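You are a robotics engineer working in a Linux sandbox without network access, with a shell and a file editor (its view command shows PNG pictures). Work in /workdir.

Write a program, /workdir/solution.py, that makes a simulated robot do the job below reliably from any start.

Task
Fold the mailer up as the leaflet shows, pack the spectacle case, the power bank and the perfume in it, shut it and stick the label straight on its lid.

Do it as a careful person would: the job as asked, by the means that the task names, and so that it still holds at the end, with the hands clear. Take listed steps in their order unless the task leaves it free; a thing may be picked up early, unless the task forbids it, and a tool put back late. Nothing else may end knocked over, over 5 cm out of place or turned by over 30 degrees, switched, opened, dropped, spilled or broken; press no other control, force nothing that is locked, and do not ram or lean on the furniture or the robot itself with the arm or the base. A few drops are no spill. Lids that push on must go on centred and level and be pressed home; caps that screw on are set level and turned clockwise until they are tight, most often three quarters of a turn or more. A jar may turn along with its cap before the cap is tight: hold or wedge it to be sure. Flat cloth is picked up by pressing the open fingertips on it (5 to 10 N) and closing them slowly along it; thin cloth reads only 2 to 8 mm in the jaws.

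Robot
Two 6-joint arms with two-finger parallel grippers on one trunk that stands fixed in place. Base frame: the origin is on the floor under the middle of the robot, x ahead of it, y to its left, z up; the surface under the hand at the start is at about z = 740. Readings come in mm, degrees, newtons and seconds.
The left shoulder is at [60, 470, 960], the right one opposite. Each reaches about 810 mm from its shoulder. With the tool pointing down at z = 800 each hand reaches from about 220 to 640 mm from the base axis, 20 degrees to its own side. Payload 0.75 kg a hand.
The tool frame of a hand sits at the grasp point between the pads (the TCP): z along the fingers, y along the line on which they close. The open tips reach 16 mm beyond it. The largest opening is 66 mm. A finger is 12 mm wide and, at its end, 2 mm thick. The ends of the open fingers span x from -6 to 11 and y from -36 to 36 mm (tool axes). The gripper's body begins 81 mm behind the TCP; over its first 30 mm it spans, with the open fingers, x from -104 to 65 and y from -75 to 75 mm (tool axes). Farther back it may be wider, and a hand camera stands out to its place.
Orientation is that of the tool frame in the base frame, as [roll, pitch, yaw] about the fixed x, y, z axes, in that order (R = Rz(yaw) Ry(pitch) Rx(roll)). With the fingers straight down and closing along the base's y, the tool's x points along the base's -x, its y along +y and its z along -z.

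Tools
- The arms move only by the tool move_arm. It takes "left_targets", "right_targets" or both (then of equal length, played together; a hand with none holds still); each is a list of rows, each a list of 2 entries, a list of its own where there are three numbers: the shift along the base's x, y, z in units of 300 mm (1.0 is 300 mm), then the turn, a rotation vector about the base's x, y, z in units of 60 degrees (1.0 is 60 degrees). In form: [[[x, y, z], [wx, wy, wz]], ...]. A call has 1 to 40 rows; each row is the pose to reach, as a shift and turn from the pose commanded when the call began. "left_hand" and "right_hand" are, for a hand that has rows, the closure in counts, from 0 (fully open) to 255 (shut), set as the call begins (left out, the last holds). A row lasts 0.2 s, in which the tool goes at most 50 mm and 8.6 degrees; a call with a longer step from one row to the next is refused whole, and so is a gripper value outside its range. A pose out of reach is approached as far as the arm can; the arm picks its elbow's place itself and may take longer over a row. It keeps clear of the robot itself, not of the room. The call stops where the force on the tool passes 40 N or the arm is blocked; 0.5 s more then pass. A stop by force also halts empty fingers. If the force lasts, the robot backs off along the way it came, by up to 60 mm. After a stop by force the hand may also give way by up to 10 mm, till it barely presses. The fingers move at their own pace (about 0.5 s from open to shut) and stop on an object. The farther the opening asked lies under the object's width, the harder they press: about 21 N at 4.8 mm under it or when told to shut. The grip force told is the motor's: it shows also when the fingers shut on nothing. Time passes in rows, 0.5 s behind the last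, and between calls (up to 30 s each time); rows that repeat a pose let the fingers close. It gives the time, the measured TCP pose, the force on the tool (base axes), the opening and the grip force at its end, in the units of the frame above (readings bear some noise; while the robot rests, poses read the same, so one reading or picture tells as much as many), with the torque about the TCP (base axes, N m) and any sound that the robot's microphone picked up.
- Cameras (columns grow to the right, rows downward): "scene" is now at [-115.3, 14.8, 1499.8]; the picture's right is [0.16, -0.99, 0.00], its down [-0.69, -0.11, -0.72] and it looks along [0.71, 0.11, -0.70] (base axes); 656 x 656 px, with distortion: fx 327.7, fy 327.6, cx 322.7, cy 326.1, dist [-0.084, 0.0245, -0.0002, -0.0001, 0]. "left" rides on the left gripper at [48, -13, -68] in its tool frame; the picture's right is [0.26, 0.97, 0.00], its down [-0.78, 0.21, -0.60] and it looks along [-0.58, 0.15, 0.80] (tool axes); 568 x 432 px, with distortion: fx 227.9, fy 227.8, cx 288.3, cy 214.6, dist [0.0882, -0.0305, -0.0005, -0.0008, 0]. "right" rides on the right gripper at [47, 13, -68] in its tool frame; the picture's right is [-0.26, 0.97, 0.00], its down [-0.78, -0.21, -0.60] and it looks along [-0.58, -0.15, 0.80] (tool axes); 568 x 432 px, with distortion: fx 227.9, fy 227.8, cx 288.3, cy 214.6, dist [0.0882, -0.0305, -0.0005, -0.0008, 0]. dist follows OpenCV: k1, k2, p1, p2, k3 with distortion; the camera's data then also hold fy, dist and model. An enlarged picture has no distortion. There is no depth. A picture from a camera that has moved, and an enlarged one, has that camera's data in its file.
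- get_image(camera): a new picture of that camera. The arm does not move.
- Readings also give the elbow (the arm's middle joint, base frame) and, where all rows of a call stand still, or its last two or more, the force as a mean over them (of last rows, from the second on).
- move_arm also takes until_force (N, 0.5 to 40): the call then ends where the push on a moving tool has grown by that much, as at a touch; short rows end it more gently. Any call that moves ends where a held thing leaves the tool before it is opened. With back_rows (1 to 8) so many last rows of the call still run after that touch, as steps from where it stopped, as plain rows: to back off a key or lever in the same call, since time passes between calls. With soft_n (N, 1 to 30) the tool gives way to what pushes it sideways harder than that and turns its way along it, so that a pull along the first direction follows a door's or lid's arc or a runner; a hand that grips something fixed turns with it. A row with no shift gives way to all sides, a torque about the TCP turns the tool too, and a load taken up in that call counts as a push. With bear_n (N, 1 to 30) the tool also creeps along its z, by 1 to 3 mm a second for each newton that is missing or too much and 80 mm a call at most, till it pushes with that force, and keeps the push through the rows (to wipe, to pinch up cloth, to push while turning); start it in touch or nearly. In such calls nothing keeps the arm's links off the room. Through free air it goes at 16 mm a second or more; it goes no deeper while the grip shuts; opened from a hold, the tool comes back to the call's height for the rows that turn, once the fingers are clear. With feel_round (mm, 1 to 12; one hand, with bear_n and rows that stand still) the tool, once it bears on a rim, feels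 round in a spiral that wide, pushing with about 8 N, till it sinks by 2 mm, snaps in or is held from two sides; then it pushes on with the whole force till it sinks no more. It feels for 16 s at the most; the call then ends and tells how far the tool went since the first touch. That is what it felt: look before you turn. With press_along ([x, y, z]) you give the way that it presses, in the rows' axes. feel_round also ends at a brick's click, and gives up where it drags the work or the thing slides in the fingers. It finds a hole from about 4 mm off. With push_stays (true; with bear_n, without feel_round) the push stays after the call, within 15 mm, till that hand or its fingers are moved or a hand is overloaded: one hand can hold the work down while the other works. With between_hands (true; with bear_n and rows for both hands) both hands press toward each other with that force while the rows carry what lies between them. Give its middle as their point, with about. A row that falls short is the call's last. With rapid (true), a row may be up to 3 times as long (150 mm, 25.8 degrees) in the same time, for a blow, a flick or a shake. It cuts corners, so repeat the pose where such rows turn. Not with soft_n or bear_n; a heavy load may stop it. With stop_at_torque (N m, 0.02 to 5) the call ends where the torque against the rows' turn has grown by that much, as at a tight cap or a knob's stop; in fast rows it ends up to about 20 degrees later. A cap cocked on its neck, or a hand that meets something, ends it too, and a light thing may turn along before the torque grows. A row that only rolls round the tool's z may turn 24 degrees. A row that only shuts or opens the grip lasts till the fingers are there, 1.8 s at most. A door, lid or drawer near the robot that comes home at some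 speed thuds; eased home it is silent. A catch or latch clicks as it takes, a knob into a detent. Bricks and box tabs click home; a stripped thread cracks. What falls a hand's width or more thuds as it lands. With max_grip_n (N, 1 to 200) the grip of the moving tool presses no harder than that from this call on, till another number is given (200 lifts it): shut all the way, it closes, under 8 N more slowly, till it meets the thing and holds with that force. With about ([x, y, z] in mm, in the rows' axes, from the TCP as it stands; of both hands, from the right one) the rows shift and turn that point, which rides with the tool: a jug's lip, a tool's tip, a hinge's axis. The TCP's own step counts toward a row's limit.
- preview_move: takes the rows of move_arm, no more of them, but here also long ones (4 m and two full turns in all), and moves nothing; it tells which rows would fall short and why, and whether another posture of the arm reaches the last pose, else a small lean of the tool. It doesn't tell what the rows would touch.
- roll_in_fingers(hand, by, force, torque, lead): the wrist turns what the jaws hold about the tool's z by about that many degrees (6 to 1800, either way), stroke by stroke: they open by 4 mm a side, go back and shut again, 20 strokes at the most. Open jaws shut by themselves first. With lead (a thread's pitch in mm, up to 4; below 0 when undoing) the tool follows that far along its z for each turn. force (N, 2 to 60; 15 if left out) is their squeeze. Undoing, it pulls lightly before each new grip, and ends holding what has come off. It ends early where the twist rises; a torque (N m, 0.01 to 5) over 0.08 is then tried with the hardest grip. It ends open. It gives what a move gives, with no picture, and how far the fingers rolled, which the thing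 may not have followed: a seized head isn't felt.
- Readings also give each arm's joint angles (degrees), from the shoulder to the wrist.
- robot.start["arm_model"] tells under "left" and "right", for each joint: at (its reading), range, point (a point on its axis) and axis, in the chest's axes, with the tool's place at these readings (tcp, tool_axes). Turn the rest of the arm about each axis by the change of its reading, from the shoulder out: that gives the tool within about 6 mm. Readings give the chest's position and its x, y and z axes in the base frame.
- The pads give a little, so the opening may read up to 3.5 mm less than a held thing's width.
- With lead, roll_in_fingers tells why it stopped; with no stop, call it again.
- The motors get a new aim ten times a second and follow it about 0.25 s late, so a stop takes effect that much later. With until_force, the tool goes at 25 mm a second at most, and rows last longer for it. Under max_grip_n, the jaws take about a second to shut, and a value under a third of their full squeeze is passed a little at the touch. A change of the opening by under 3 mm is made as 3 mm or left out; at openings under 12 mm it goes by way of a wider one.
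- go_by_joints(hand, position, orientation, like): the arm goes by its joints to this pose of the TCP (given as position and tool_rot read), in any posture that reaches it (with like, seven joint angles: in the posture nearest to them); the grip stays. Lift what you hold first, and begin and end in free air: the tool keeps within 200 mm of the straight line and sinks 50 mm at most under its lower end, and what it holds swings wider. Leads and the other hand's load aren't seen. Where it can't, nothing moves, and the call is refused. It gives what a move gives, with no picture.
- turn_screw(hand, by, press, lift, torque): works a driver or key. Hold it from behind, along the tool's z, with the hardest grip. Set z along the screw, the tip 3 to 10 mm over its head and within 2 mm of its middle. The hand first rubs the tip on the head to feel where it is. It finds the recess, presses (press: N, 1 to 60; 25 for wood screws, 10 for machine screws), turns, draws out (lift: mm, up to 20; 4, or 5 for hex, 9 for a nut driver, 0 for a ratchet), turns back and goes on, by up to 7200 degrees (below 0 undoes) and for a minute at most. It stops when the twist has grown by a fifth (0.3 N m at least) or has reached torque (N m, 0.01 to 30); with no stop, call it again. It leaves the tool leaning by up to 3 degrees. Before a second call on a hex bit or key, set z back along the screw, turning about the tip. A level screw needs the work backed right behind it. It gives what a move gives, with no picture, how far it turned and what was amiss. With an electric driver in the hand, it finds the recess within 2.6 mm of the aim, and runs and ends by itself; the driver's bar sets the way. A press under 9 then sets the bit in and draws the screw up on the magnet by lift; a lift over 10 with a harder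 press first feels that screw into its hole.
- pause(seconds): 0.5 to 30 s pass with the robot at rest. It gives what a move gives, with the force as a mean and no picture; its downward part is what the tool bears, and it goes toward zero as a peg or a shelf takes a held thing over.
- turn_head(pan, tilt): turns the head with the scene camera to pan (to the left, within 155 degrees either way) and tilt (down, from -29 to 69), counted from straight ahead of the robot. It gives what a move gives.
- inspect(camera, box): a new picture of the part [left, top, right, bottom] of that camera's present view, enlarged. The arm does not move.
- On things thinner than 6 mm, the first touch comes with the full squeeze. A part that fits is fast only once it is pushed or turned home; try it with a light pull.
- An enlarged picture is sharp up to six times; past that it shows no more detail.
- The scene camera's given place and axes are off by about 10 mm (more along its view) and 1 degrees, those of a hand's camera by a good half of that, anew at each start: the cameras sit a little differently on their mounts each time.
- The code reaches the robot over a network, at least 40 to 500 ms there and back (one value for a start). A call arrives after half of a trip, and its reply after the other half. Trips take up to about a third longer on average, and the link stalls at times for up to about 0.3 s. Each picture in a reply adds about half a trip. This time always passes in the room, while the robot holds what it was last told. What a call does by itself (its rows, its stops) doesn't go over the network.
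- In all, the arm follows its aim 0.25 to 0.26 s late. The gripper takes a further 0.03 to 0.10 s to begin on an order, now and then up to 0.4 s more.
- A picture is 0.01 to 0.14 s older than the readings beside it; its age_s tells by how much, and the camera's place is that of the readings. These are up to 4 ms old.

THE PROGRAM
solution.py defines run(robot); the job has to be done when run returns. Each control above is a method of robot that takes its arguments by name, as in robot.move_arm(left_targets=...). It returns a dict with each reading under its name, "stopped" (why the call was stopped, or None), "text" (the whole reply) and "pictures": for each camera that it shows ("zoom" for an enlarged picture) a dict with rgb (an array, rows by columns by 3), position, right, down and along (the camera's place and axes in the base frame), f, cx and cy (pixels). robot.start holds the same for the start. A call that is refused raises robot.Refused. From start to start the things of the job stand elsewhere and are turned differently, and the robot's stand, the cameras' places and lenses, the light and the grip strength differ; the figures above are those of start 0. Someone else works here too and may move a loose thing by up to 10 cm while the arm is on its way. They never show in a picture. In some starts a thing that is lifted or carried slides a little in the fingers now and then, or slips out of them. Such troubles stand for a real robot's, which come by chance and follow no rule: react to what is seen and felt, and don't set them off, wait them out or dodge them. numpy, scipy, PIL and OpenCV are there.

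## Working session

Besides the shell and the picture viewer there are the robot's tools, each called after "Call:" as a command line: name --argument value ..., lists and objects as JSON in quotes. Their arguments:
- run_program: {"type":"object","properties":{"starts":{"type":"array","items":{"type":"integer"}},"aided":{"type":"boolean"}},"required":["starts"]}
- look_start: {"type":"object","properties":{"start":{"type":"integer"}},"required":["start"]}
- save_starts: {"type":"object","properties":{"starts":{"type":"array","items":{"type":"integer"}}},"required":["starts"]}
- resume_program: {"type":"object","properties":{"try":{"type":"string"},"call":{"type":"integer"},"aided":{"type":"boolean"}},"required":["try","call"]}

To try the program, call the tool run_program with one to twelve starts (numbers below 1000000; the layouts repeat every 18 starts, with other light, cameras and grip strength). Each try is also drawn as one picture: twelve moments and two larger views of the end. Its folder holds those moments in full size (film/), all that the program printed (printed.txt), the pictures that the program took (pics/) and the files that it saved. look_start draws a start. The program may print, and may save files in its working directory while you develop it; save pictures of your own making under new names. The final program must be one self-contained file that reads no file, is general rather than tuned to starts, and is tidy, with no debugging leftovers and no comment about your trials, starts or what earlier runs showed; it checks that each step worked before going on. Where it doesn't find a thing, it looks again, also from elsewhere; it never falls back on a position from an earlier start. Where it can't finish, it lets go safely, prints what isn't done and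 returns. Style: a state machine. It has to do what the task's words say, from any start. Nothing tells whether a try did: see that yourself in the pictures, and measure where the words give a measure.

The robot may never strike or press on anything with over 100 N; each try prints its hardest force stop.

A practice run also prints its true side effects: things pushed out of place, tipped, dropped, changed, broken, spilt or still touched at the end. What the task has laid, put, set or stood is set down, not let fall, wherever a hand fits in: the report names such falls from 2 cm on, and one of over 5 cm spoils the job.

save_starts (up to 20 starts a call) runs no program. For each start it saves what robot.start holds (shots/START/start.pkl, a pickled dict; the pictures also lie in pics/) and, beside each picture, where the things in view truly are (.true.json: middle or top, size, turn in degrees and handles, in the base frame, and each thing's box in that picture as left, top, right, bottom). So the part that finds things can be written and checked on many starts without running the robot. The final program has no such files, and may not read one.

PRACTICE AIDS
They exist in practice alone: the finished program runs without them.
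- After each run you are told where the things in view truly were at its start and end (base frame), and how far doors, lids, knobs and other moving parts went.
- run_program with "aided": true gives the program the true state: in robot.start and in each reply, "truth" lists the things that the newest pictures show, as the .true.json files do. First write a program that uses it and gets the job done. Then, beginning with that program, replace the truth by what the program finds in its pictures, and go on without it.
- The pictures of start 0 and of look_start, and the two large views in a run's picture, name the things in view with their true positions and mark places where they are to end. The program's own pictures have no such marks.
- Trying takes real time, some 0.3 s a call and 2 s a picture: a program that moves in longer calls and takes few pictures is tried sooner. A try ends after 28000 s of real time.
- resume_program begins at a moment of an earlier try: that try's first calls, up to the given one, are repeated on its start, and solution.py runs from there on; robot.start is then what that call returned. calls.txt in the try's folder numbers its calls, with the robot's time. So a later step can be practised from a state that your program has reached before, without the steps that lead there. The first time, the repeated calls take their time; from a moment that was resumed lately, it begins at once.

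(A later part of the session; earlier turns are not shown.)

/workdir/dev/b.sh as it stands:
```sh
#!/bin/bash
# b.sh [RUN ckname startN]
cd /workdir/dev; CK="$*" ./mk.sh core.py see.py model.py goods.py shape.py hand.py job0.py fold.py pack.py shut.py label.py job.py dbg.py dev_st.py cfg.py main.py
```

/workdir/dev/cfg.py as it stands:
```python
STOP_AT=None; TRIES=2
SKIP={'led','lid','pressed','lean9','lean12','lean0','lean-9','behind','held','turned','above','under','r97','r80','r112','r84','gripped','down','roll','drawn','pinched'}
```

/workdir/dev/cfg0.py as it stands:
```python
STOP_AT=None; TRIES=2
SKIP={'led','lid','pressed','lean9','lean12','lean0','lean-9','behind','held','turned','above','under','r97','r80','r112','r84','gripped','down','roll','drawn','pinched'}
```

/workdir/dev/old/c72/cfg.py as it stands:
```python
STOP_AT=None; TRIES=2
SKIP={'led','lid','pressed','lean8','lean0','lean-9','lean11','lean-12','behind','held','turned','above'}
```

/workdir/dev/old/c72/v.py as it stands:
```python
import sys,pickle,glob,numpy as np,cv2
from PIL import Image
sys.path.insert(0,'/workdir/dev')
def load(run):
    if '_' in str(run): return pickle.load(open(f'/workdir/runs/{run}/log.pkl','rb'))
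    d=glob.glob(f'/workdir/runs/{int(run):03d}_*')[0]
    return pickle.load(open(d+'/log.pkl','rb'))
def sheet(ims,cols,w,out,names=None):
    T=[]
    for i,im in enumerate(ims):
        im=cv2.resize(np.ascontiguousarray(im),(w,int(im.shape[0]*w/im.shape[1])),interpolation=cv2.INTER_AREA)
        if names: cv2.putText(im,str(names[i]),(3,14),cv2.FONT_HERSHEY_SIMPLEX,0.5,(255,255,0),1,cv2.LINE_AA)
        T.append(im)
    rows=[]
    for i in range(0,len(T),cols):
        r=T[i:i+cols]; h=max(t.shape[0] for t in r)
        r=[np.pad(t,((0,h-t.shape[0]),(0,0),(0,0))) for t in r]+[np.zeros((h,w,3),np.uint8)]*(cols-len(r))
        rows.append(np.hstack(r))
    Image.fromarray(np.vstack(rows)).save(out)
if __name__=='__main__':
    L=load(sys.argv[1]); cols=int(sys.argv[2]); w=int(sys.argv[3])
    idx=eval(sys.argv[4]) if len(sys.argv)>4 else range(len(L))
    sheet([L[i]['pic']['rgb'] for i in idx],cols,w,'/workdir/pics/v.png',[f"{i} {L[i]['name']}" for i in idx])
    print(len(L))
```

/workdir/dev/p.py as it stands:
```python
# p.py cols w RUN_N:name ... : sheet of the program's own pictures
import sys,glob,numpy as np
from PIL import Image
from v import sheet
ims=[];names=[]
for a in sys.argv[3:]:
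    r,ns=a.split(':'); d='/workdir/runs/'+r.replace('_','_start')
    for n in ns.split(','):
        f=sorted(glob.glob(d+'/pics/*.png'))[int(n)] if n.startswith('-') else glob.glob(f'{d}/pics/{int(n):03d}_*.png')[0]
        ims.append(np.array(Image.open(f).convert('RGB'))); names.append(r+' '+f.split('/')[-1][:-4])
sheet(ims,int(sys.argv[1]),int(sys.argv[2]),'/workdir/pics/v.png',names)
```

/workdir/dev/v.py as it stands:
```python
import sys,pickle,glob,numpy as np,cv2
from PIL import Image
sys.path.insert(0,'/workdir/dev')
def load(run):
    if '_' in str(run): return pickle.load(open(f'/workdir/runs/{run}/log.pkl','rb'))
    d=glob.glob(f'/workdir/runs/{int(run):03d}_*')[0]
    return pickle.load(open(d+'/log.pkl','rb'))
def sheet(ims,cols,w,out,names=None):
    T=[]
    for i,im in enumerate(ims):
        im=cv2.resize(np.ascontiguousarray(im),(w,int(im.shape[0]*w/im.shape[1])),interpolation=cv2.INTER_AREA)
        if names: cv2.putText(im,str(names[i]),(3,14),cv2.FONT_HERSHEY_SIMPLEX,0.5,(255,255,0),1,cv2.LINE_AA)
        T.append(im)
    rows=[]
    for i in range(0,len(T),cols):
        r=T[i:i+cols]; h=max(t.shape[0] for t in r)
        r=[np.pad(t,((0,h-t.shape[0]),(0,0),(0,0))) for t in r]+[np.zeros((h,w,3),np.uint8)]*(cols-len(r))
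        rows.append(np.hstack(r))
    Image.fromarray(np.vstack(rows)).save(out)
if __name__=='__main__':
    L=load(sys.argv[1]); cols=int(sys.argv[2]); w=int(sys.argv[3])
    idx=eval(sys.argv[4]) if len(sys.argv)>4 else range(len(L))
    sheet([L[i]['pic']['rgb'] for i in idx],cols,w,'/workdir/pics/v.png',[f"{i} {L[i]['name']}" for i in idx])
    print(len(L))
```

View /workdir/pics/v.png

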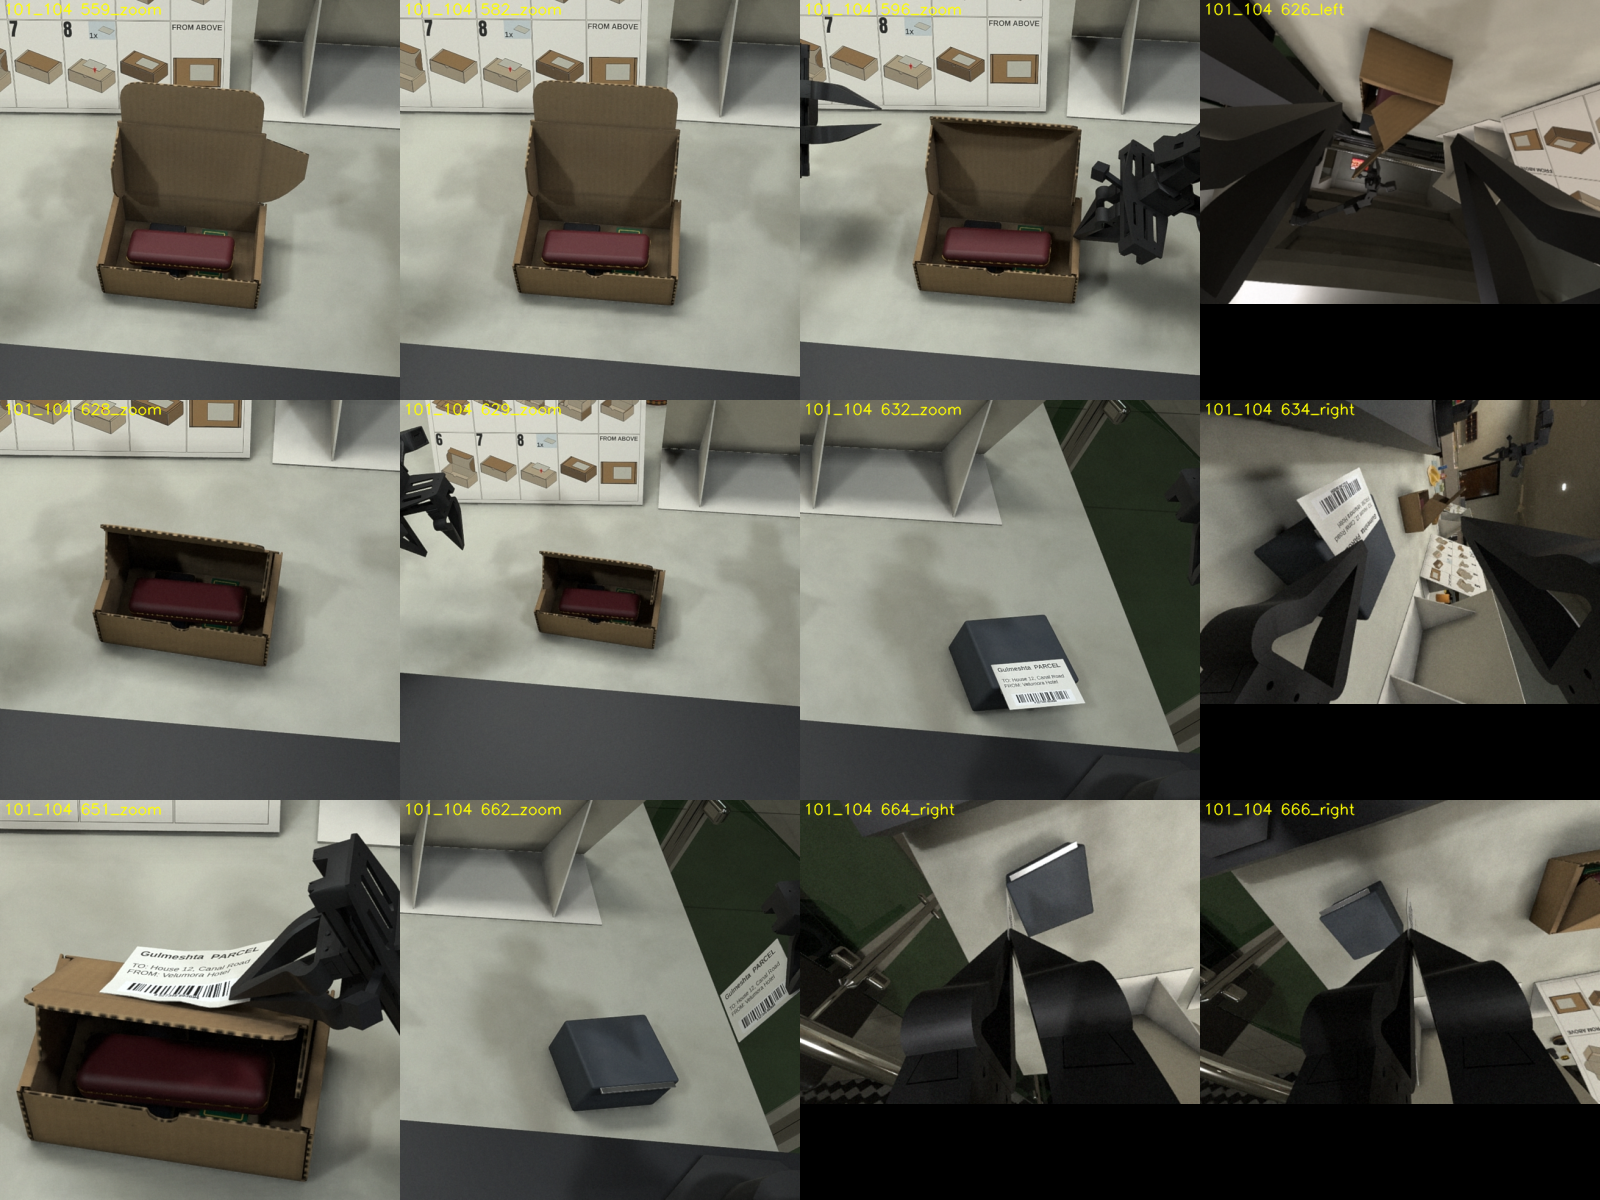

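```bash
cd /workdir/dev && python3 p.py 3 480 101_100:-1 101_101:-1 101_102:-1 101_103:-1 101_105:-1 101_106:-1 101_107:-1 101_108:-1 101_109:-1
```

```text
(no output)
```

View /workdir/pics/v.png

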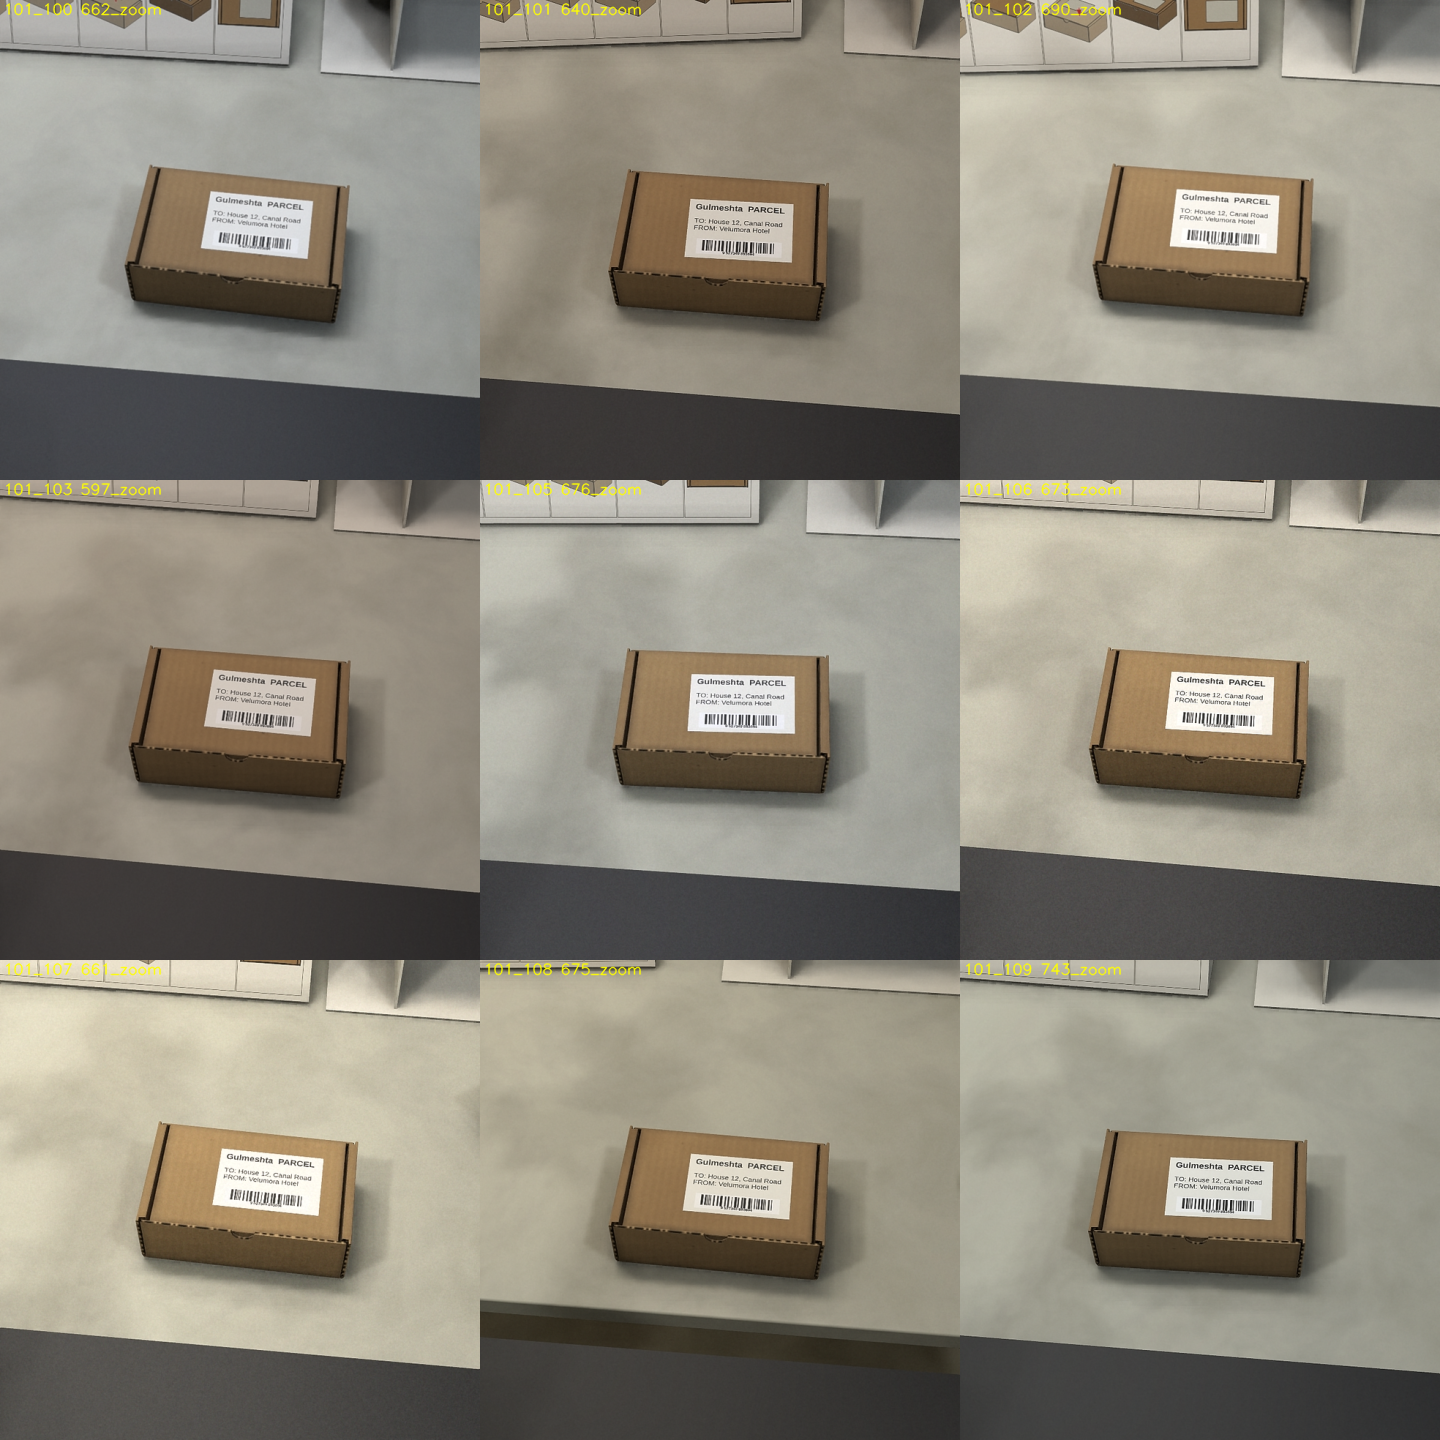

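```bash
cd /workdir/dev
cp cfg0.py cfg.py && echo "STOP_AT='peel the label'" >> cfg.py && ./b.sh
```

```text
(no output)
```

Call:
run_program --starts '[104,122]' --aided true

```text
start 104: the program ran to its end; ended at 1024 s after 658 calls; force stops 1, the hardest at 40 N; side effects: none; picture: runs/102_start104/film.png
truly, at the start (base frame, mm): mailer middle [314.0, 44.0, 741.0], turned -90.0 degrees; spectacle case middle [254.0, 351.0, 753.0], turned 158.0 degrees; mailer inside top [318.0, 44.0, 743.0], turned -90.0 degrees; power bank middle [389.0, 314.0, 750.0], turned -65.0 degrees; perfume middle [465.0, 435.0, 753.0], turned 62.0 degrees; label middle [266.0, -387.0, 815.0], turned -79.0 degrees; mailer left inner wall middle [313.0, 243.0, 741.0], turned to 0.0 degrees (shut 90.0, open 0.0); mailer left wall top middle [313.0, 209.0, 741.0], turned to 0.0 degrees (shut 90.0, open 0.0); mailer right outer wall middle [315.0, -86.0, 741.0], turned to -0.0 degrees (shut 90.0, open 0.0); mailer right back ear middle [405.0, -76.0, 741.0], turned to 0.0 degrees (shut 90.0, open 0.0); mailer back wall middle [405.0, 45.0, 741.0], turned to -0.0 degrees (shut 90.0, open 0.0); mailer left outer wall middle [313.0, 174.0, 741.0], turned to -0.0 degrees (shut 90.0, open 0.0); mailer left back ear middle [403.0, 166.0, 741.0], turned to 0.0 degrees (shut 90.0, open 0.0); mailer right wall top middle [316.0, -121.0, 741.0], turned to 0.0 degrees (shut 90.0, open 0.0); mailer right inner wall middle [316.0, -155.0, 741.0], turned to 0.0 degrees (shut 90.0, open 0.0); mailer right front ear middle [226.0, -78.0, 741.0], turned to -0.0 degrees (shut 90.0, open 0.0)
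truly, at the end (base frame, mm): mailer middle [380.0, 57.0, 741.0], turned -96.0 degrees; label middle [266.0, -387.0, 815.0], turned -79.0 degrees; label feeder middle [315.0, -378.0, 777.0], turned -79.0 degrees; mailer left wall top middle [390.0, 151.0, 805.0], turned to 81.2 degrees (shut 90.0, open 0.0); mailer left outer wall middle [391.0, 155.0, 773.0], turned to 89.6 degrees (shut 90.0, open 0.0); mailer left inner wall middle [390.0, 148.0, 775.0], turned to 98.1 degrees (shut 90.0, open 0.0); mailer left lid wing middle [390.0, 142.0, 779.0], turned to 92.1 degrees (shut 90.0, open 0.0); mailer lid middle [380.0, 57.0, 802.0], turned to 91.5 degrees (shut 90.0, open 0.0); mailer front wall middle [321.0, 63.0, 773.0], turned to 89.6 degrees (shut 90.0, open 0.0); mailer tuck flap middle [324.0, 63.0, 772.0], turned to 88.1 degrees (shut 90.0, open 0.0); mailer right wall top middle [369.0, -38.0, 804.0], turned to 94.7 degrees (shut 90.0, open 0.0); mailer right outer wall middle [369.0, -41.0, 773.0], turned to 89.6 degrees (shut 90.0, open 0.0); mailer back wall middle [438.0, 50.0, 773.0], turned to 90.8 degrees (shut 90.0, open 0.0); mailer right inner wall middle [369.0, -34.0, 773.0], turned to 84.6 degrees (shut 90.0, open 0.0); mailer right front ear middle [336.0, -34.0, 772.0], turned to 89.5 degrees (shut 90.0, open 0.0); mailer right lid wing middle [371.0, -29.0, 779.0], turned to 92.0 degrees (shut 90.0, open 0.0)
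truly, parts that move: mailer left inner wall turns from 90 (shut) to 0 (open) degrees: 0 at the start, 0 to 109.9 on the way, 98.1 at the end; mailer left wall top turns from 90 (shut) to 0 (open) degrees: 0 at the start, 0 to 98 on the way, 81.2 at the end; mailer right outer wall turns from 90 (shut) to 0 (open) degrees: -0 at the start, -3.5 to 90.4 on the way, 89.6 at the end; mailer right back ear turns from 90 (shut) to 0 (open) degrees: 0 at the start, -0.3 to 160.8 on the way, 89.5 at the end; mailer back wall turns from 90 (shut) to 0 (open) degrees: -0 at the start, -0 to 97.4 on the way, 90.8 at the end; mailer left outer wall turns from 90 (shut) to 0 (open) degrees: -0 at the start, -0 to 90.5 on the way, 89.6 at the end; mailer left back ear turns from 90 (shut) to 0 (open) degrees: 0 at the start, 0 to 170.3 on the way, 89.5 at the end; mailer right wall top turns from 90 (shut) to 0 (open) degrees: 0 at the start, 0 to 98 on the way, 94.7 at the end
Could not shut the lid: stopped in row 3 (left hand): the force on the tool passed its limit at 40 N (the readings are from after the stop); the commanded pose is now the measured one.

start 122: the program ran to its end; ended at 910 s after 595 calls; force stops 0; side effects: none; picture: runs/102_start122/film.png
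truly, at the start (base frame, mm): mailer middle [314.0, 44.0, 741.0], turned -90.0 degrees; spectacle case middle [254.0, 351.0, 753.0], turned 158.0 degrees; mailer inside top [318.0, 44.0, 743.0], turned -90.0 degrees; power bank middle [389.0, 314.0, 750.0], turned -65.0 degrees; perfume middle [465.0, 435.0, 753.0], turned 62.0 degrees; label middle [266.0, -387.0, 815.0], turned -79.0 degrees; mailer right outer wall middle [315.0, -86.0, 741.0], turned to -0.0 degrees (shut 90.0, open 0.0); mailer right back ear middle [405.0, -76.0, 741.0], turned to 0.0 degrees (shut 90.0, open 0.0); mailer back wall middle [405.0, 45.0, 741.0], turned to -0.0 degrees (shut 90.0, open 0.0); mailer right wall top middle [316.0, -121.0, 741.0], turned to 0.0 degrees (shut 90.0, open 0.0); mailer right inner wall middle [316.0, -155.0, 741.0], turned to 0.0 degrees (shut 90.0, open 0.0); mailer right front ear middle [226.0, -78.0, 741.0], turned to -0.0 degrees (shut 90.0, open 0.0); mailer front wall middle [224.0, 43.0, 741.0], turned to 0.0 degrees (shut 90.0, open 0.0); mailer right lid wing middle [495.0, -65.0, 741.0], turned to 0.0 degrees (shut 90.0, open 0.0); mailer lid middle [494.0, 46.0, 741.0], turned to -0.0 degrees (shut 90.0, open 0.0); mailer left inner wall middle [313.0, 243.0, 741.0], turned to 0.0 degrees (shut 90.0, open 0.0)
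truly, at the end (base frame, mm): mailer middle [360.0, 57.0, 741.0], turned -90.0 degrees; label middle [266.0, -387.0, 815.0], turned -79.0 degrees; label feeder middle [315.0, -378.0, 777.0], turned -79.0 degrees; mailer left wall top middle [360.0, 153.0, 805.0], turned to 78.2 degrees (shut 90.0, open 0.0); mailer left outer wall middle [360.0, 156.0, 773.0], turned to 89.7 degrees (shut 90.0, open 0.0); mailer left inner wall middle [360.0, 149.0, 775.0], turned to 101.0 degrees (shut 90.0, open 0.0); mailer left lid wing middle [361.0, 144.0, 779.0], turned to 91.3 degrees (shut 90.0, open 0.0); mailer lid middle [360.0, 57.0, 802.0], turned to 91.2 degrees (shut 90.0, open 0.0); mailer right wall top middle [360.0, -38.0, 805.0], turned to 80.6 degrees (shut 90.0, open 0.0); mailer front wall middle [301.0, 57.0, 773.0], turned to 89.3 degrees (shut 90.0, open 0.0); mailer tuck flap middle [304.0, 57.0, 772.0], turned to 88.4 degrees (shut 90.0, open 0.0); mailer back wall middle [418.0, 57.0, 773.0], turned to 91.1 degrees (shut 90.0, open 0.0); mailer right outer wall middle [360.0, -41.0, 773.0], turned to 89.6 degrees (shut 90.0, open 0.0); mailer right inner wall middle [360.0, -34.0, 775.0], turned to 98.7 degrees (shut 90.0, open 0.0); mailer right lid wing middle [361.0, -29.0, 779.0], turned to 91.6 degrees (shut 90.0, open 0.0); mailer leaflet middle [717.0, 229.0, 873.0], turned -86.0 degrees
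truly, parts that move: mailer right outer wall turns from 90 (shut) to 0 (open) degrees: -0 at the start, -4 to 90.4 on the way, 89.6 at the end; mailer right back ear turns from 90 (shut) to 0 (open) degrees: 0 at the start, 0 to 165.5 on the way, 89.5 at the end; mailer back wall turns from 90 (shut) to 0 (open) degrees: -0 at the start, -0 to 97.6 on the way, 91.1 at the end; mailer right wall top turns from 90 (shut) to 0 (open) degrees: 0 at the start, -0.2 to 99.5 on the way, 80.6 at the end; mailer right inner wall turns from 90 (shut) to 0 (open) degrees: 0 at the start, -0.1 to 107.9 on the way, 98.7 at the end; mailer right front ear turns from 90 (shut) to 0 (open) degrees: -0 at the start, -36.4 to 159.7 on the way, 89.5 at the end; mailer front wall turns from 90 (shut) to 0 (open) degrees: 0 at the start, 0 to 150 on the way, 89.3 at the end; mailer right lid wing turns from 90 (shut) to 0 (open) degrees: 0 at the start, 0 to 172 on the way, 91.6 at the end
```

```bash
cd /workdir/runs && f(){ sed 's/[a-z]*=[-0-9]*? //g' $1/out.txt | sed -n '/## .* fold the tuck/,$p' | sed -E 's/(bw|fw|lbe|lfe|liw|low|lwt|rbe|rfe|row)=[-0-9]* //g' | cut -c1-175; }; f 102_start104; echo; f 102_start122
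```

```text
## 21 fold the tuck 874.5 llw=92 lid=-5 rlw=92 tf=-1
   rolled 89 l [ 36.7  65.8 180.9] F [-0.4  1.6  2. ] g 1.8 llw=92 riw=99 rlw=92 rwt=80 tf=92 [367.  52.   0.] t 0
   see 90 [372.4  52.6  -0.8] [ 5.4  0.6 -0.6] 0.000 lid=-1/-3 tuck=49/47? tilt 0
## checkpoint 22 566 903.8
## 22 shut the lid 903.8 llw=92 lid=-3 riw=99 rlw=92 rwt=80 tf=47?
   above l [ 65.5 -23.6 207. ] F [ 6.9 -4.3  1.1] g 58.9
   miss [-1.  -2.6  1.2] [-0.3 -0.8  0.4]
   steer(20, 56) 91 l [ 13.9 -21.4 177.9] F [ 5.  -4.3  1.8] g 58.7 llw=92 lid=19 riw=99 rlw=92 rwt=80 tf=64 [367.  52.   0.] t 0
   miss [-0.1 -1.2 -2. ] [-0.3 -1.2 -0.2]
   steer(42, 64) 92 l [-26.4 -22.8 139.2] F [1.2 0.1 4.7] g 55.9 llw=92 lid=41 riw=99 rlw=94 rwt=80 tf=64 [367.  52.   0.] t 0
   miss [ 2.8 -0.9  0.8] [ 0.5 -1.4  0. ]
   steer(46, 80) 93 l [-32.  -23.1 125.6] F [ 0.2 -4.4  1.8] g 51.3 llw=92 lid=50 riw=99 rlw=95 rwt=80 tf=72 [367.  52.   0.] t 0
   miss [ 0.4 -1.1  0.2] [ 0.7 -1.7  0.1]
   steer(46, 92) 94 l [-27.1 -22.9 123.2] F [-1.  -4.2  2.1] g 47.6 llw=92 lid=50 riw=99 rlw=94 rwt=80 tf=88 [367.  52.   0.] t 0
   miss [-1.6 -1.1  0.6] [ 0.2 -2.1  0.2]
   steer(46, 104) 95 l [-22.  -22.9 120.4] F [-0.9 -3.3  2.7] g 43.0 llw=92 lid=50 riw=99 rlw=99 rwt=80 tf=106 [367.  52.   0.] t 0
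   miss [-1.  -0.   0.2] [-0.1 -2.1  0.3]
   steer(47, 113) 96 l [-21.  -24.  117.9] F [-0.6 -4.4  1.3] g 38.4 llw=92 lid=48 riw=99 rlw=99 rwt=81 tf=115 [367.  52.   0.] t 0
   miss [-2.2 -0.6 -2.1] [-0.8 -2.3 -0.3]
   steer(53, 113) 97 l [-24.9 -23.4 111.5] F [-2.7 -1.2  3.8] g 38.4 llw=92 lid=52 riw=99 rlw=100 rwt=81 tf=115 [367.  52.   0.] t 0
   miss [-1.1 -0.9  0.5] [-1.1 -2.5 -0.2]
   steer(59, 112) 98 l [-30.6 -23.1  99.5] F [-1.4 -0.7  4.4] g 38.9 llw=92 lid=60 riw=99 rlw=104 rwt=81 tf=113 [367.  52.   0.] t 0
   miss [-2.  -0.9 -2.6] [-1.8 -2.8 -1. ]
   steer(64, 110) 99 l [-33.1 -23.1  94.5] F [ 0.4 -1.6  2.6] g 38.6 llw=92 lid=63 riw=98 rlw=106 rwt=81 tf=113 [367.  52.   0.] t 0
   miss [-1.3 -1.5 -1.5] [-2.1 -3.3 -1.4]
   steer(68, 107) 100 l [-36.5 -22.5  86.9] F [-0.4 -1.6  3.7] g 39.8 llw=92 lid=68 riw=98 rlw=110 rwt=82 tf=110 [367.  52.   0.] t 0
   miss [-1.5 -1.6 -1.5] [-2.6 -3.8 -1.9]
   steer(71, 104) 101 l [-38.2 -22.4  81.8] F [ 0.  -0.1  3. ] g 40.7 llw=92 lid=71 riw=97 rlw=114 rwt=82 tf=107 [367.  52.   0.] t 0
   miss [-2.3 -1.2 -4.8] [-3.3 -4.1 -3.3]
   steer(73, 101) 102 l [-38.8 -22.8  81.7] F [-0.6  5.6  9.3] g 43.5 llw=92 lid=70 riw=97 rlw=114 rwt=82 tf=105 [367.  52.   0.] t 0
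   turned l [-44.2 -23.9  90.1] F [-1.4  0.6  7.4] g 42.6
   down l [-18.8 -17.1  92.5] F [ 7.5 -4.   3.5] g 66.0
   down l [-18.7 -17.8  89.1] F [-3.   9.4 29.4] g 66.0
   STOP 598 stopped in row 3 (left hand): the force on the tool passed its limit at 40 N (the readings are from after the stop); the commanded pose is now the measured one
TROUBLE shut the lid: stopped in row 3 (left hand): the force on the tool passed its limit at 40 N (the readings are from after the stop); the commanded pose is now the measur
   trouble 103 l [-51.4 -19.6  84.2] F [-0.8  1.2  3.8] g 66.0 llw=92 lid=76 riw=84 rlw=122 rwt=95 tf=100 [367.  51.   0.] t 0
   see 104 [373.4  55.6   0.2] [ 5.4  0.6 -0.3] 0.000 lid=74/73 tuck=99/101 tilt 0
## checkpoint 23 613 962.6
## 23 shut the lid 962.6 llw=92 lid=73 rwt=95 tf=101
   above l [-42.3 -23.   83.5] F [ 0.7 -2.8 -0.2] g 43.9
   miss [ 3.   3.3 -7.1] [ 0.9  1.  -2.1]
   steer(74, 106) 105 l [-42.8 -27.3  82.6] F [-6.3  3.7 13.8] g 40.0 lid=84 riw=84 rlw=92 rwt=95 tf=94 [369.  56.   1.] t 0
   miss [ 6.6  3.3 -7.2] [ 2.9  2.  -4.3]
   steer(74, 114) 106 l [-43.7 -27.3  82.8] F [-6.5  4.2 16.7] g 37.7 lid=85 riw=84 rlw=92 rwt=95 tf=94 [369.  56.   1.] t 0
   miss [-6.5 -3.7 -2.6] [ 0.9  0.8 -5.1]
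   steer(74, 80) 107 l [-41.2 -20.3  80.4] F [ 0.2 -0.9  0.2] g 50.6 llw=92 lid=85 riw=85 rlw=92 rwt=95 tf=93 [368.  57.   0.] t 0
   miss [-1.3 -6.3  7.5] [ 0.5 -1.  -2.8]
   steer(74, 92) 108 l [-42.9 -17.7  68.7] F [-0.2 -0.2  0.6] g 46.7 llw=92 lid=85 riw=85 rlw=92 rwt=95 tf=94 [368.  57.   0.] t 0
   miss [4.7 0.8 4. ] [ 2.  -0.8 -1.6]
   steer(74, 104) 109 l [-45.1 -24.8  71.5] F [-2.4  0.2  1.2] g 42.1 llw=92 lid=85 riw=85 rlw=92 rwt=95 tf=94 [368.  57.   0.] t 0
   miss [4.3 0.7 3.5] [ 3.2 -0.6 -0.6]
   steer(74, 113) 110 l [-41.7 -24.7  72.1] F [-3.8  0.1  1.8] g 38.4 lid=85 riw=85 rlw=92 rwt=95 tf=94 [375.  57.  -4.] t 0
   miss [4.1 0.3 3.5] [ 4.5 -0.5  0.5]
   steer(74, 113) 111 l [-41.6 -24.3  72. ] F [-4.5 -2.3 -1.9] g 38.4 lid=85 riw=85 rlw=92 rwt=95 tf=94 [375.  57.  -4.] t 0
   miss [ 0.1 -1.3  1.4] [ 4.5 -0.9  0.9]
   steer(74, 112) 112 l [-37.9 -22.7  74.1] F [-6.3 -1.  -3.2] g 38.6 lid=85 riw=85 rlw=92 rwt=95 tf=94 [380.  57.  -6.] t 0
   miss [-0.7  0.1  0.2] [ 4.3 -0.9  1. ]
   steer(74, 110) 113 l [-37.7 -24.1  75.3] F [-4.3  0.2 -2.8] g 38.6 lid=85 riw=85 rlw=92 rwt=95 tf=94 [380.  57.  -6.] t 0
   miss [-3.   0.4 -0.6] [ 3.4 -0.8  0.8]
   steer(74, 107) 114 l [-36.4 -24.4  76.1] F [-3.1 -0.8 -4.1] g 42.1 lid=85 riw=85 rlw=92 rwt=95 tf=94 [380.  57.  -7.] t 0
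   miss [-4.5 -1.1 -0.2] [ 2.1 -1.1  0.7]
   steer(74, 104) 115 l [-35.8 -22.9  75.7] F [-2.1 -0.7 -4.9] g 41.9 lid=85 riw=85 rlw=92 rwt=95 tf=94 [380.  57.  -7.] t 0
   miss [-4.9  0.2 -1.8] [ 0.6 -1.   0.2]
   steer(74, 101) 116 l [-36.4 -24.2  77.4] F [ 0.3 -0.5 -2.1] g 41.6 lid=85 riw=85 rlw=92 rwt=95 tf=94 [380.  57.  -7.] t 0
   turned l [-49.1 -21.9  81.1] F [-2.3  3.7  0.3] g 41.6
   down l [-34.8 -21.   80.8] F [ 2.4 -4.3 -1.3] g 65.5
   down l [-36.  -20.9  69.6] F [ 0.8 -0.5  3.5] g 65.8
   down l [-36.4 -20.6  65.2] F [-4.8  6.9 16.7] g 65.1
   down l [-36.2 -20.5  65.2] F [-5.6  8.2 26.4] g 65.1
   lid shares {55: np.float64(0.0), 65: np.float64(0.0), 75: np.float64(0.0)}
   see 118 [386.   56.1  -6.2] [ 6.  -0.9 -0.1] 0.000  tilt 0
END peel the label llw=92 lid=92 tf=88
real 1850 robot 1023.8 calls 658

## 21 fold the tuck 824.2 llw=91 lid=-2 rlw=92 tf=-1
   rolled 87 l [ 27.   64.3 180.8] F [-1.5 -0.7 -0.1] g 2.0 llw=91 lid=3 riw=99 rlw=92 rwt=81 tf=90 [360.  56.   0.] t 0
   see 88 [367.6  56.8  -0.6] [ 7.6  0.8 -0.6] 0.000 lid=2/-0 tuck=46/46? tilt 0
## checkpoint 22 553 852.4
## 22 shut the lid 852.4 llw=91 riw=99 rlw=92 rwt=81 tf=46?
   above l [ 60.4 -24.3 218.4] F [-4.3  2.5 -0.8] g 59.6
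   miss [-2.7 -1.2 -4.8] [-0.8 -0.4 -1.5]
   steer(20, 53) 89 l [ 16.7 -22.8 186.1] F [ 5.8 -5.1  1. ] g 59.4 llw=91 lid=16 riw=99 rlw=92 rwt=81 tf=58 [360.  56.   0.] t 0
   miss [ 1.  -0.  -2.6] [-0.5 -0.4 -2.2]
   steer(42, 61) 90 l [-27.5 -24.  142. ] F [-0.5 -0.4  4. ] g 56.6 llw=91 lid=40 riw=99 rlw=92 rwt=81 tf=62 [360.  56.   0.] t 0
   miss [ 2.4  0.2 -1.1] [ 0.2 -0.3 -2.6]
   steer(46, 80) 91 l [-31.5 -24.2 127.4] F [ 0.5 -4.2  1.3] g 51.0 llw=91 lid=48 riw=99 rlw=92 rwt=81 tf=74 [360.  56.   0.] t 0
   miss [ 1.8  0.4 -2.9] [ 0.8 -0.2 -3.4]
   steer(46, 92) 92 l [-28.5 -24.4 126.3] F [ 0.1 -5.1  2.8] g 47.3 llw=91 lid=48 riw=99 rlw=92 rwt=81 tf=86 [360.  56.   0.] t 0
   miss [ 0.6  0.1 -2.5] [ 0.9 -0.2 -4.2]
   steer(46, 104) 93 l [-24.2 -24.1 123.5] F [-0.6 -6.2  2.7] g 42.6 llw=91 lid=48 riw=99 rlw=92 rwt=81 tf=101 [360.  56.   0.] t 0
   miss [-3.5 -4.5 -0.8] [-0.1 -1.5 -4.4]
   steer(47, 113) 94 l [-18.5 -19.5 119. ] F [-1.6 -5.6  2.3] g 36.4 llw=91 lid=47 riw=99 rlw=92 rwt=81 tf=119 [360.  56.   0.] t 0
   miss [-3.8 -5.2 -1. ] [-1.3 -3.1 -4.7]
   steer(53, 113) 95 l [-23.3 -18.8 110.3] F [-2.  -0.2  4.9] g 37.5 llw=91 lid=51 riw=99 rlw=92 rwt=81 tf=120 [360.  56.   0.] t 0
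   miss [-2.8 -4.8 -0.9] [-2.1 -4.5 -5. ]
   steer(59, 112) 96 l [-28.9 -19.2 100.9] F [-1.1  1.4  5.2] g 37.8 llw=91 lid=58 riw=99 rlw=92 rwt=81 tf=119 [360.  56.   0.] t 0
   miss [-2.3 -4.3 -0.9] [-2.8 -5.8 -5.3]
   steer(64, 110) 97 l [-32.8 -19.7  92.9] F [-1.   1.6  2.7] g 39.2 llw=91 lid=63 riw=99 rlw=92 rwt=81 tf=116 [360.  56.   0.] t 0
   miss [ 3.3  0.  -2.6] [-1.8 -5.8 -6. ]
   steer(68, 107) 98 l [-41.1 -24.   88. ] F [-0.3  0.9  2.2] g 40.3 llw=91 lid=67 riw=99 rlw=92 rwt=81 tf=105 [360.  57.   0.] t 0
   miss [ 2.6  0.4 -2.4] [-1.  -5.7 -6. ]
   steer(71, 104) 99 l [-42.3 -24.4  82.8] F [0.2 0.7 3.9] g 40.9 llw=91 lid=70 riw=99 rlw=92 rwt=81 tf=103 [360.  57.   0.] t 0
   miss [-0.9  0.  -5.2] [-1.3 -5.7 -6. ]
   steer(73, 101) 100 l [-40.2 -24.   82.2] F [-0.8 -0.2  8. ] g 43.1 llw=91 lid=70 riw=99 rlw=92 rwt=81 tf=105 [360.  57.   0.] t 0
   turned l [-46.1 -22.2  88.8] F [-1.   2.   2.5] g 43.7
   down l [-28.1 -18.5  86.5] F [ 3.1 -2.6 -0.1] g 66.1
   down l [-31.6 -18.7  75.6] F [ 2.3 -1.1  4. ] g 66.1
   down l [-33.4 -18.2  65.9] F [1.3 1.  9.6] g 65.8
   down l [-33.  -18.1  65.9] F [ 0.3  1.5 18.2] g 65.8
   lid shares {55: np.float64(0.0), 65: np.float64(0.0), 75: np.float64(0.0)}
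   see 102 [367.1  57.6  -0.5] [ 7.1  0.6 -0.5] 0.000  tilt 0
END peel the label llw=91 lid=91 rwt=81 tf=88?
real 1661 robot 910.3 calls 595
```

```bash
cd /workdir/dev && python3 - <<'E'
from v import load,sheet
L=load('102_start104')
ims=[];n=[]
for i in (90,92,93,95,98,100,102,103,104):
    im=L[i]['pic']['rgb']; h,w=im.shape[:2]
    ims.append(im[int(h*.25):int(h*.8),int(w*.3):int(w*.85)]); n.append(f"{i} {L[i]['name']}")
sheet(ims,3,520,'/workdir/pics/v.png',n)
for i in (90,92,93,95,98,100,102,103):
    T=L[i]['truth']; print(i,{k.replace('mailer ',''):(v['centre'],v.get('now')) for k,v in T.items() if k in('mailer','mailer right lid wing','mailer right back ear','mailer right inner wall','spectacle case','perfume','mailer back wall')})
E
```

```text
90 {'mailer': ([367.0, 52.0, 741.0], None), 'spectacle case': ([357.0, 57.0, 780.0], None), 'perfume': ([368.0, 18.0, 756.0], None), 'right back ear': ([399.0, -43.0, 772.0], 89.5), 'back wall': ([426.0, 52.0, 773.0], 89.4), 'right inner wall': ([366.0, -39.0, 775.0], 98.9), 'right lid wing': ([406.0, -34.0, 864.0], 92.0)}
92 {'mailer': ([367.0, 52.0, 741.0], None), 'spectacle case': ([357.0, 57.0, 780.0], None), 'perfume': ([368.0, 18.0, 756.0], None), 'right back ear': ([398.0, -43.0, 771.0], 89.6), 'back wall': ([426.0, 52.0, 773.0], 89.7), 'right inner wall': ([366.0, -39.0, 775.0], 98.9), 'right lid wing': ([368.0, -33.0, 832.0], 94.4)}
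93 {'mailer': ([367.0, 52.0, 741.0], None), 'spectacle case': ([357.0, 57.0, 780.0], None), 'perfume': ([368.0, 18.0, 756.0], None), 'right back ear': ([398.0, -43.0, 771.0], 89.9), 'back wall': ([426.0, 52.0, 773.0], 89.7), 'right inner wall': ([366.0, -39.0, 775.0], 98.9), 'right lid wing': ([364.0, -33.0, 823.0], 95.2)}
95 {'mailer': ([367.0, 52.0, 741.0], None), 'spectacle case': ([357.0, 57.0, 780.0], None), 'perfume': ([368.0, 18.0, 756.0], None), 'right back ear': ([399.0, -43.0, 772.0], 90.0), 'back wall': ([426.0, 52.0, 773.0], 89.7), 'right inner wall': ([366.0, -39.0, 775.0], 98.9), 'right lid wing': ([366.0, -31.0, 824.0], 99.1)}
98 {'mailer': ([367.0, 52.0, 741.0], None), 'spectacle case': ([357.0, 57.0, 780.0], None), 'perfume': ([368.0, 18.0, 756.0], None), 'right back ear': ([399.0, -43.0, 772.0], 90.0), 'back wall': ([426.0, 52.0, 773.0], 89.7), 'right inner wall': ([366.0, -39.0, 775.0], 98.6), 'right lid wing': ([364.0, -29.0, 814.0], 103.7)}
100 {'mailer': ([367.0, 52.0, 741.0], None), 'spectacle case': ([357.0, 57.0, 780.0], None), 'perfume': ([368.0, 18.0, 756.0], None), 'right back ear': ([399.0, -43.0, 771.0], 90.0), 'back wall': ([426.0, 52.0, 773.0], 89.7), 'right inner wall': ([366.0, -39.0, 774.0], 97.5), 'right lid wing': ([363.0, -27.0, 806.0], 110.2)}
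102 {'mailer': ([367.0, 52.0, 741.0], None), 'spectacle case': ([357.0, 57.0, 780.0], None), 'perfume': ([368.0, 18.0, 756.0], None), 'right back ear': ([399.0, -43.0, 771.0], 90.0), 'back wall': ([426.0, 52.0, 773.0], 89.7), 'right inner wall': ([366.0, -39.0, 774.0], 97.1), 'right lid wing': ([363.0, -25.0, 803.0], 113.9)}
103 {'mailer': ([367.0, 51.0, 741.0], None), 'spectacle case': ([357.0, 62.0, 780.0], None), 'perfume': ([369.0, 18.0, 756.0], None), 'right back ear': ([400.0, -44.0, 772.0], 89.5), 'back wall': ([426.0, 52.0, 773.0], 89.7), 'right inner wall': ([367.0, -40.0, 773.0], 84.2), 'right lid wing': ([365.0, -23.0, 799.0], 121.9)}
```

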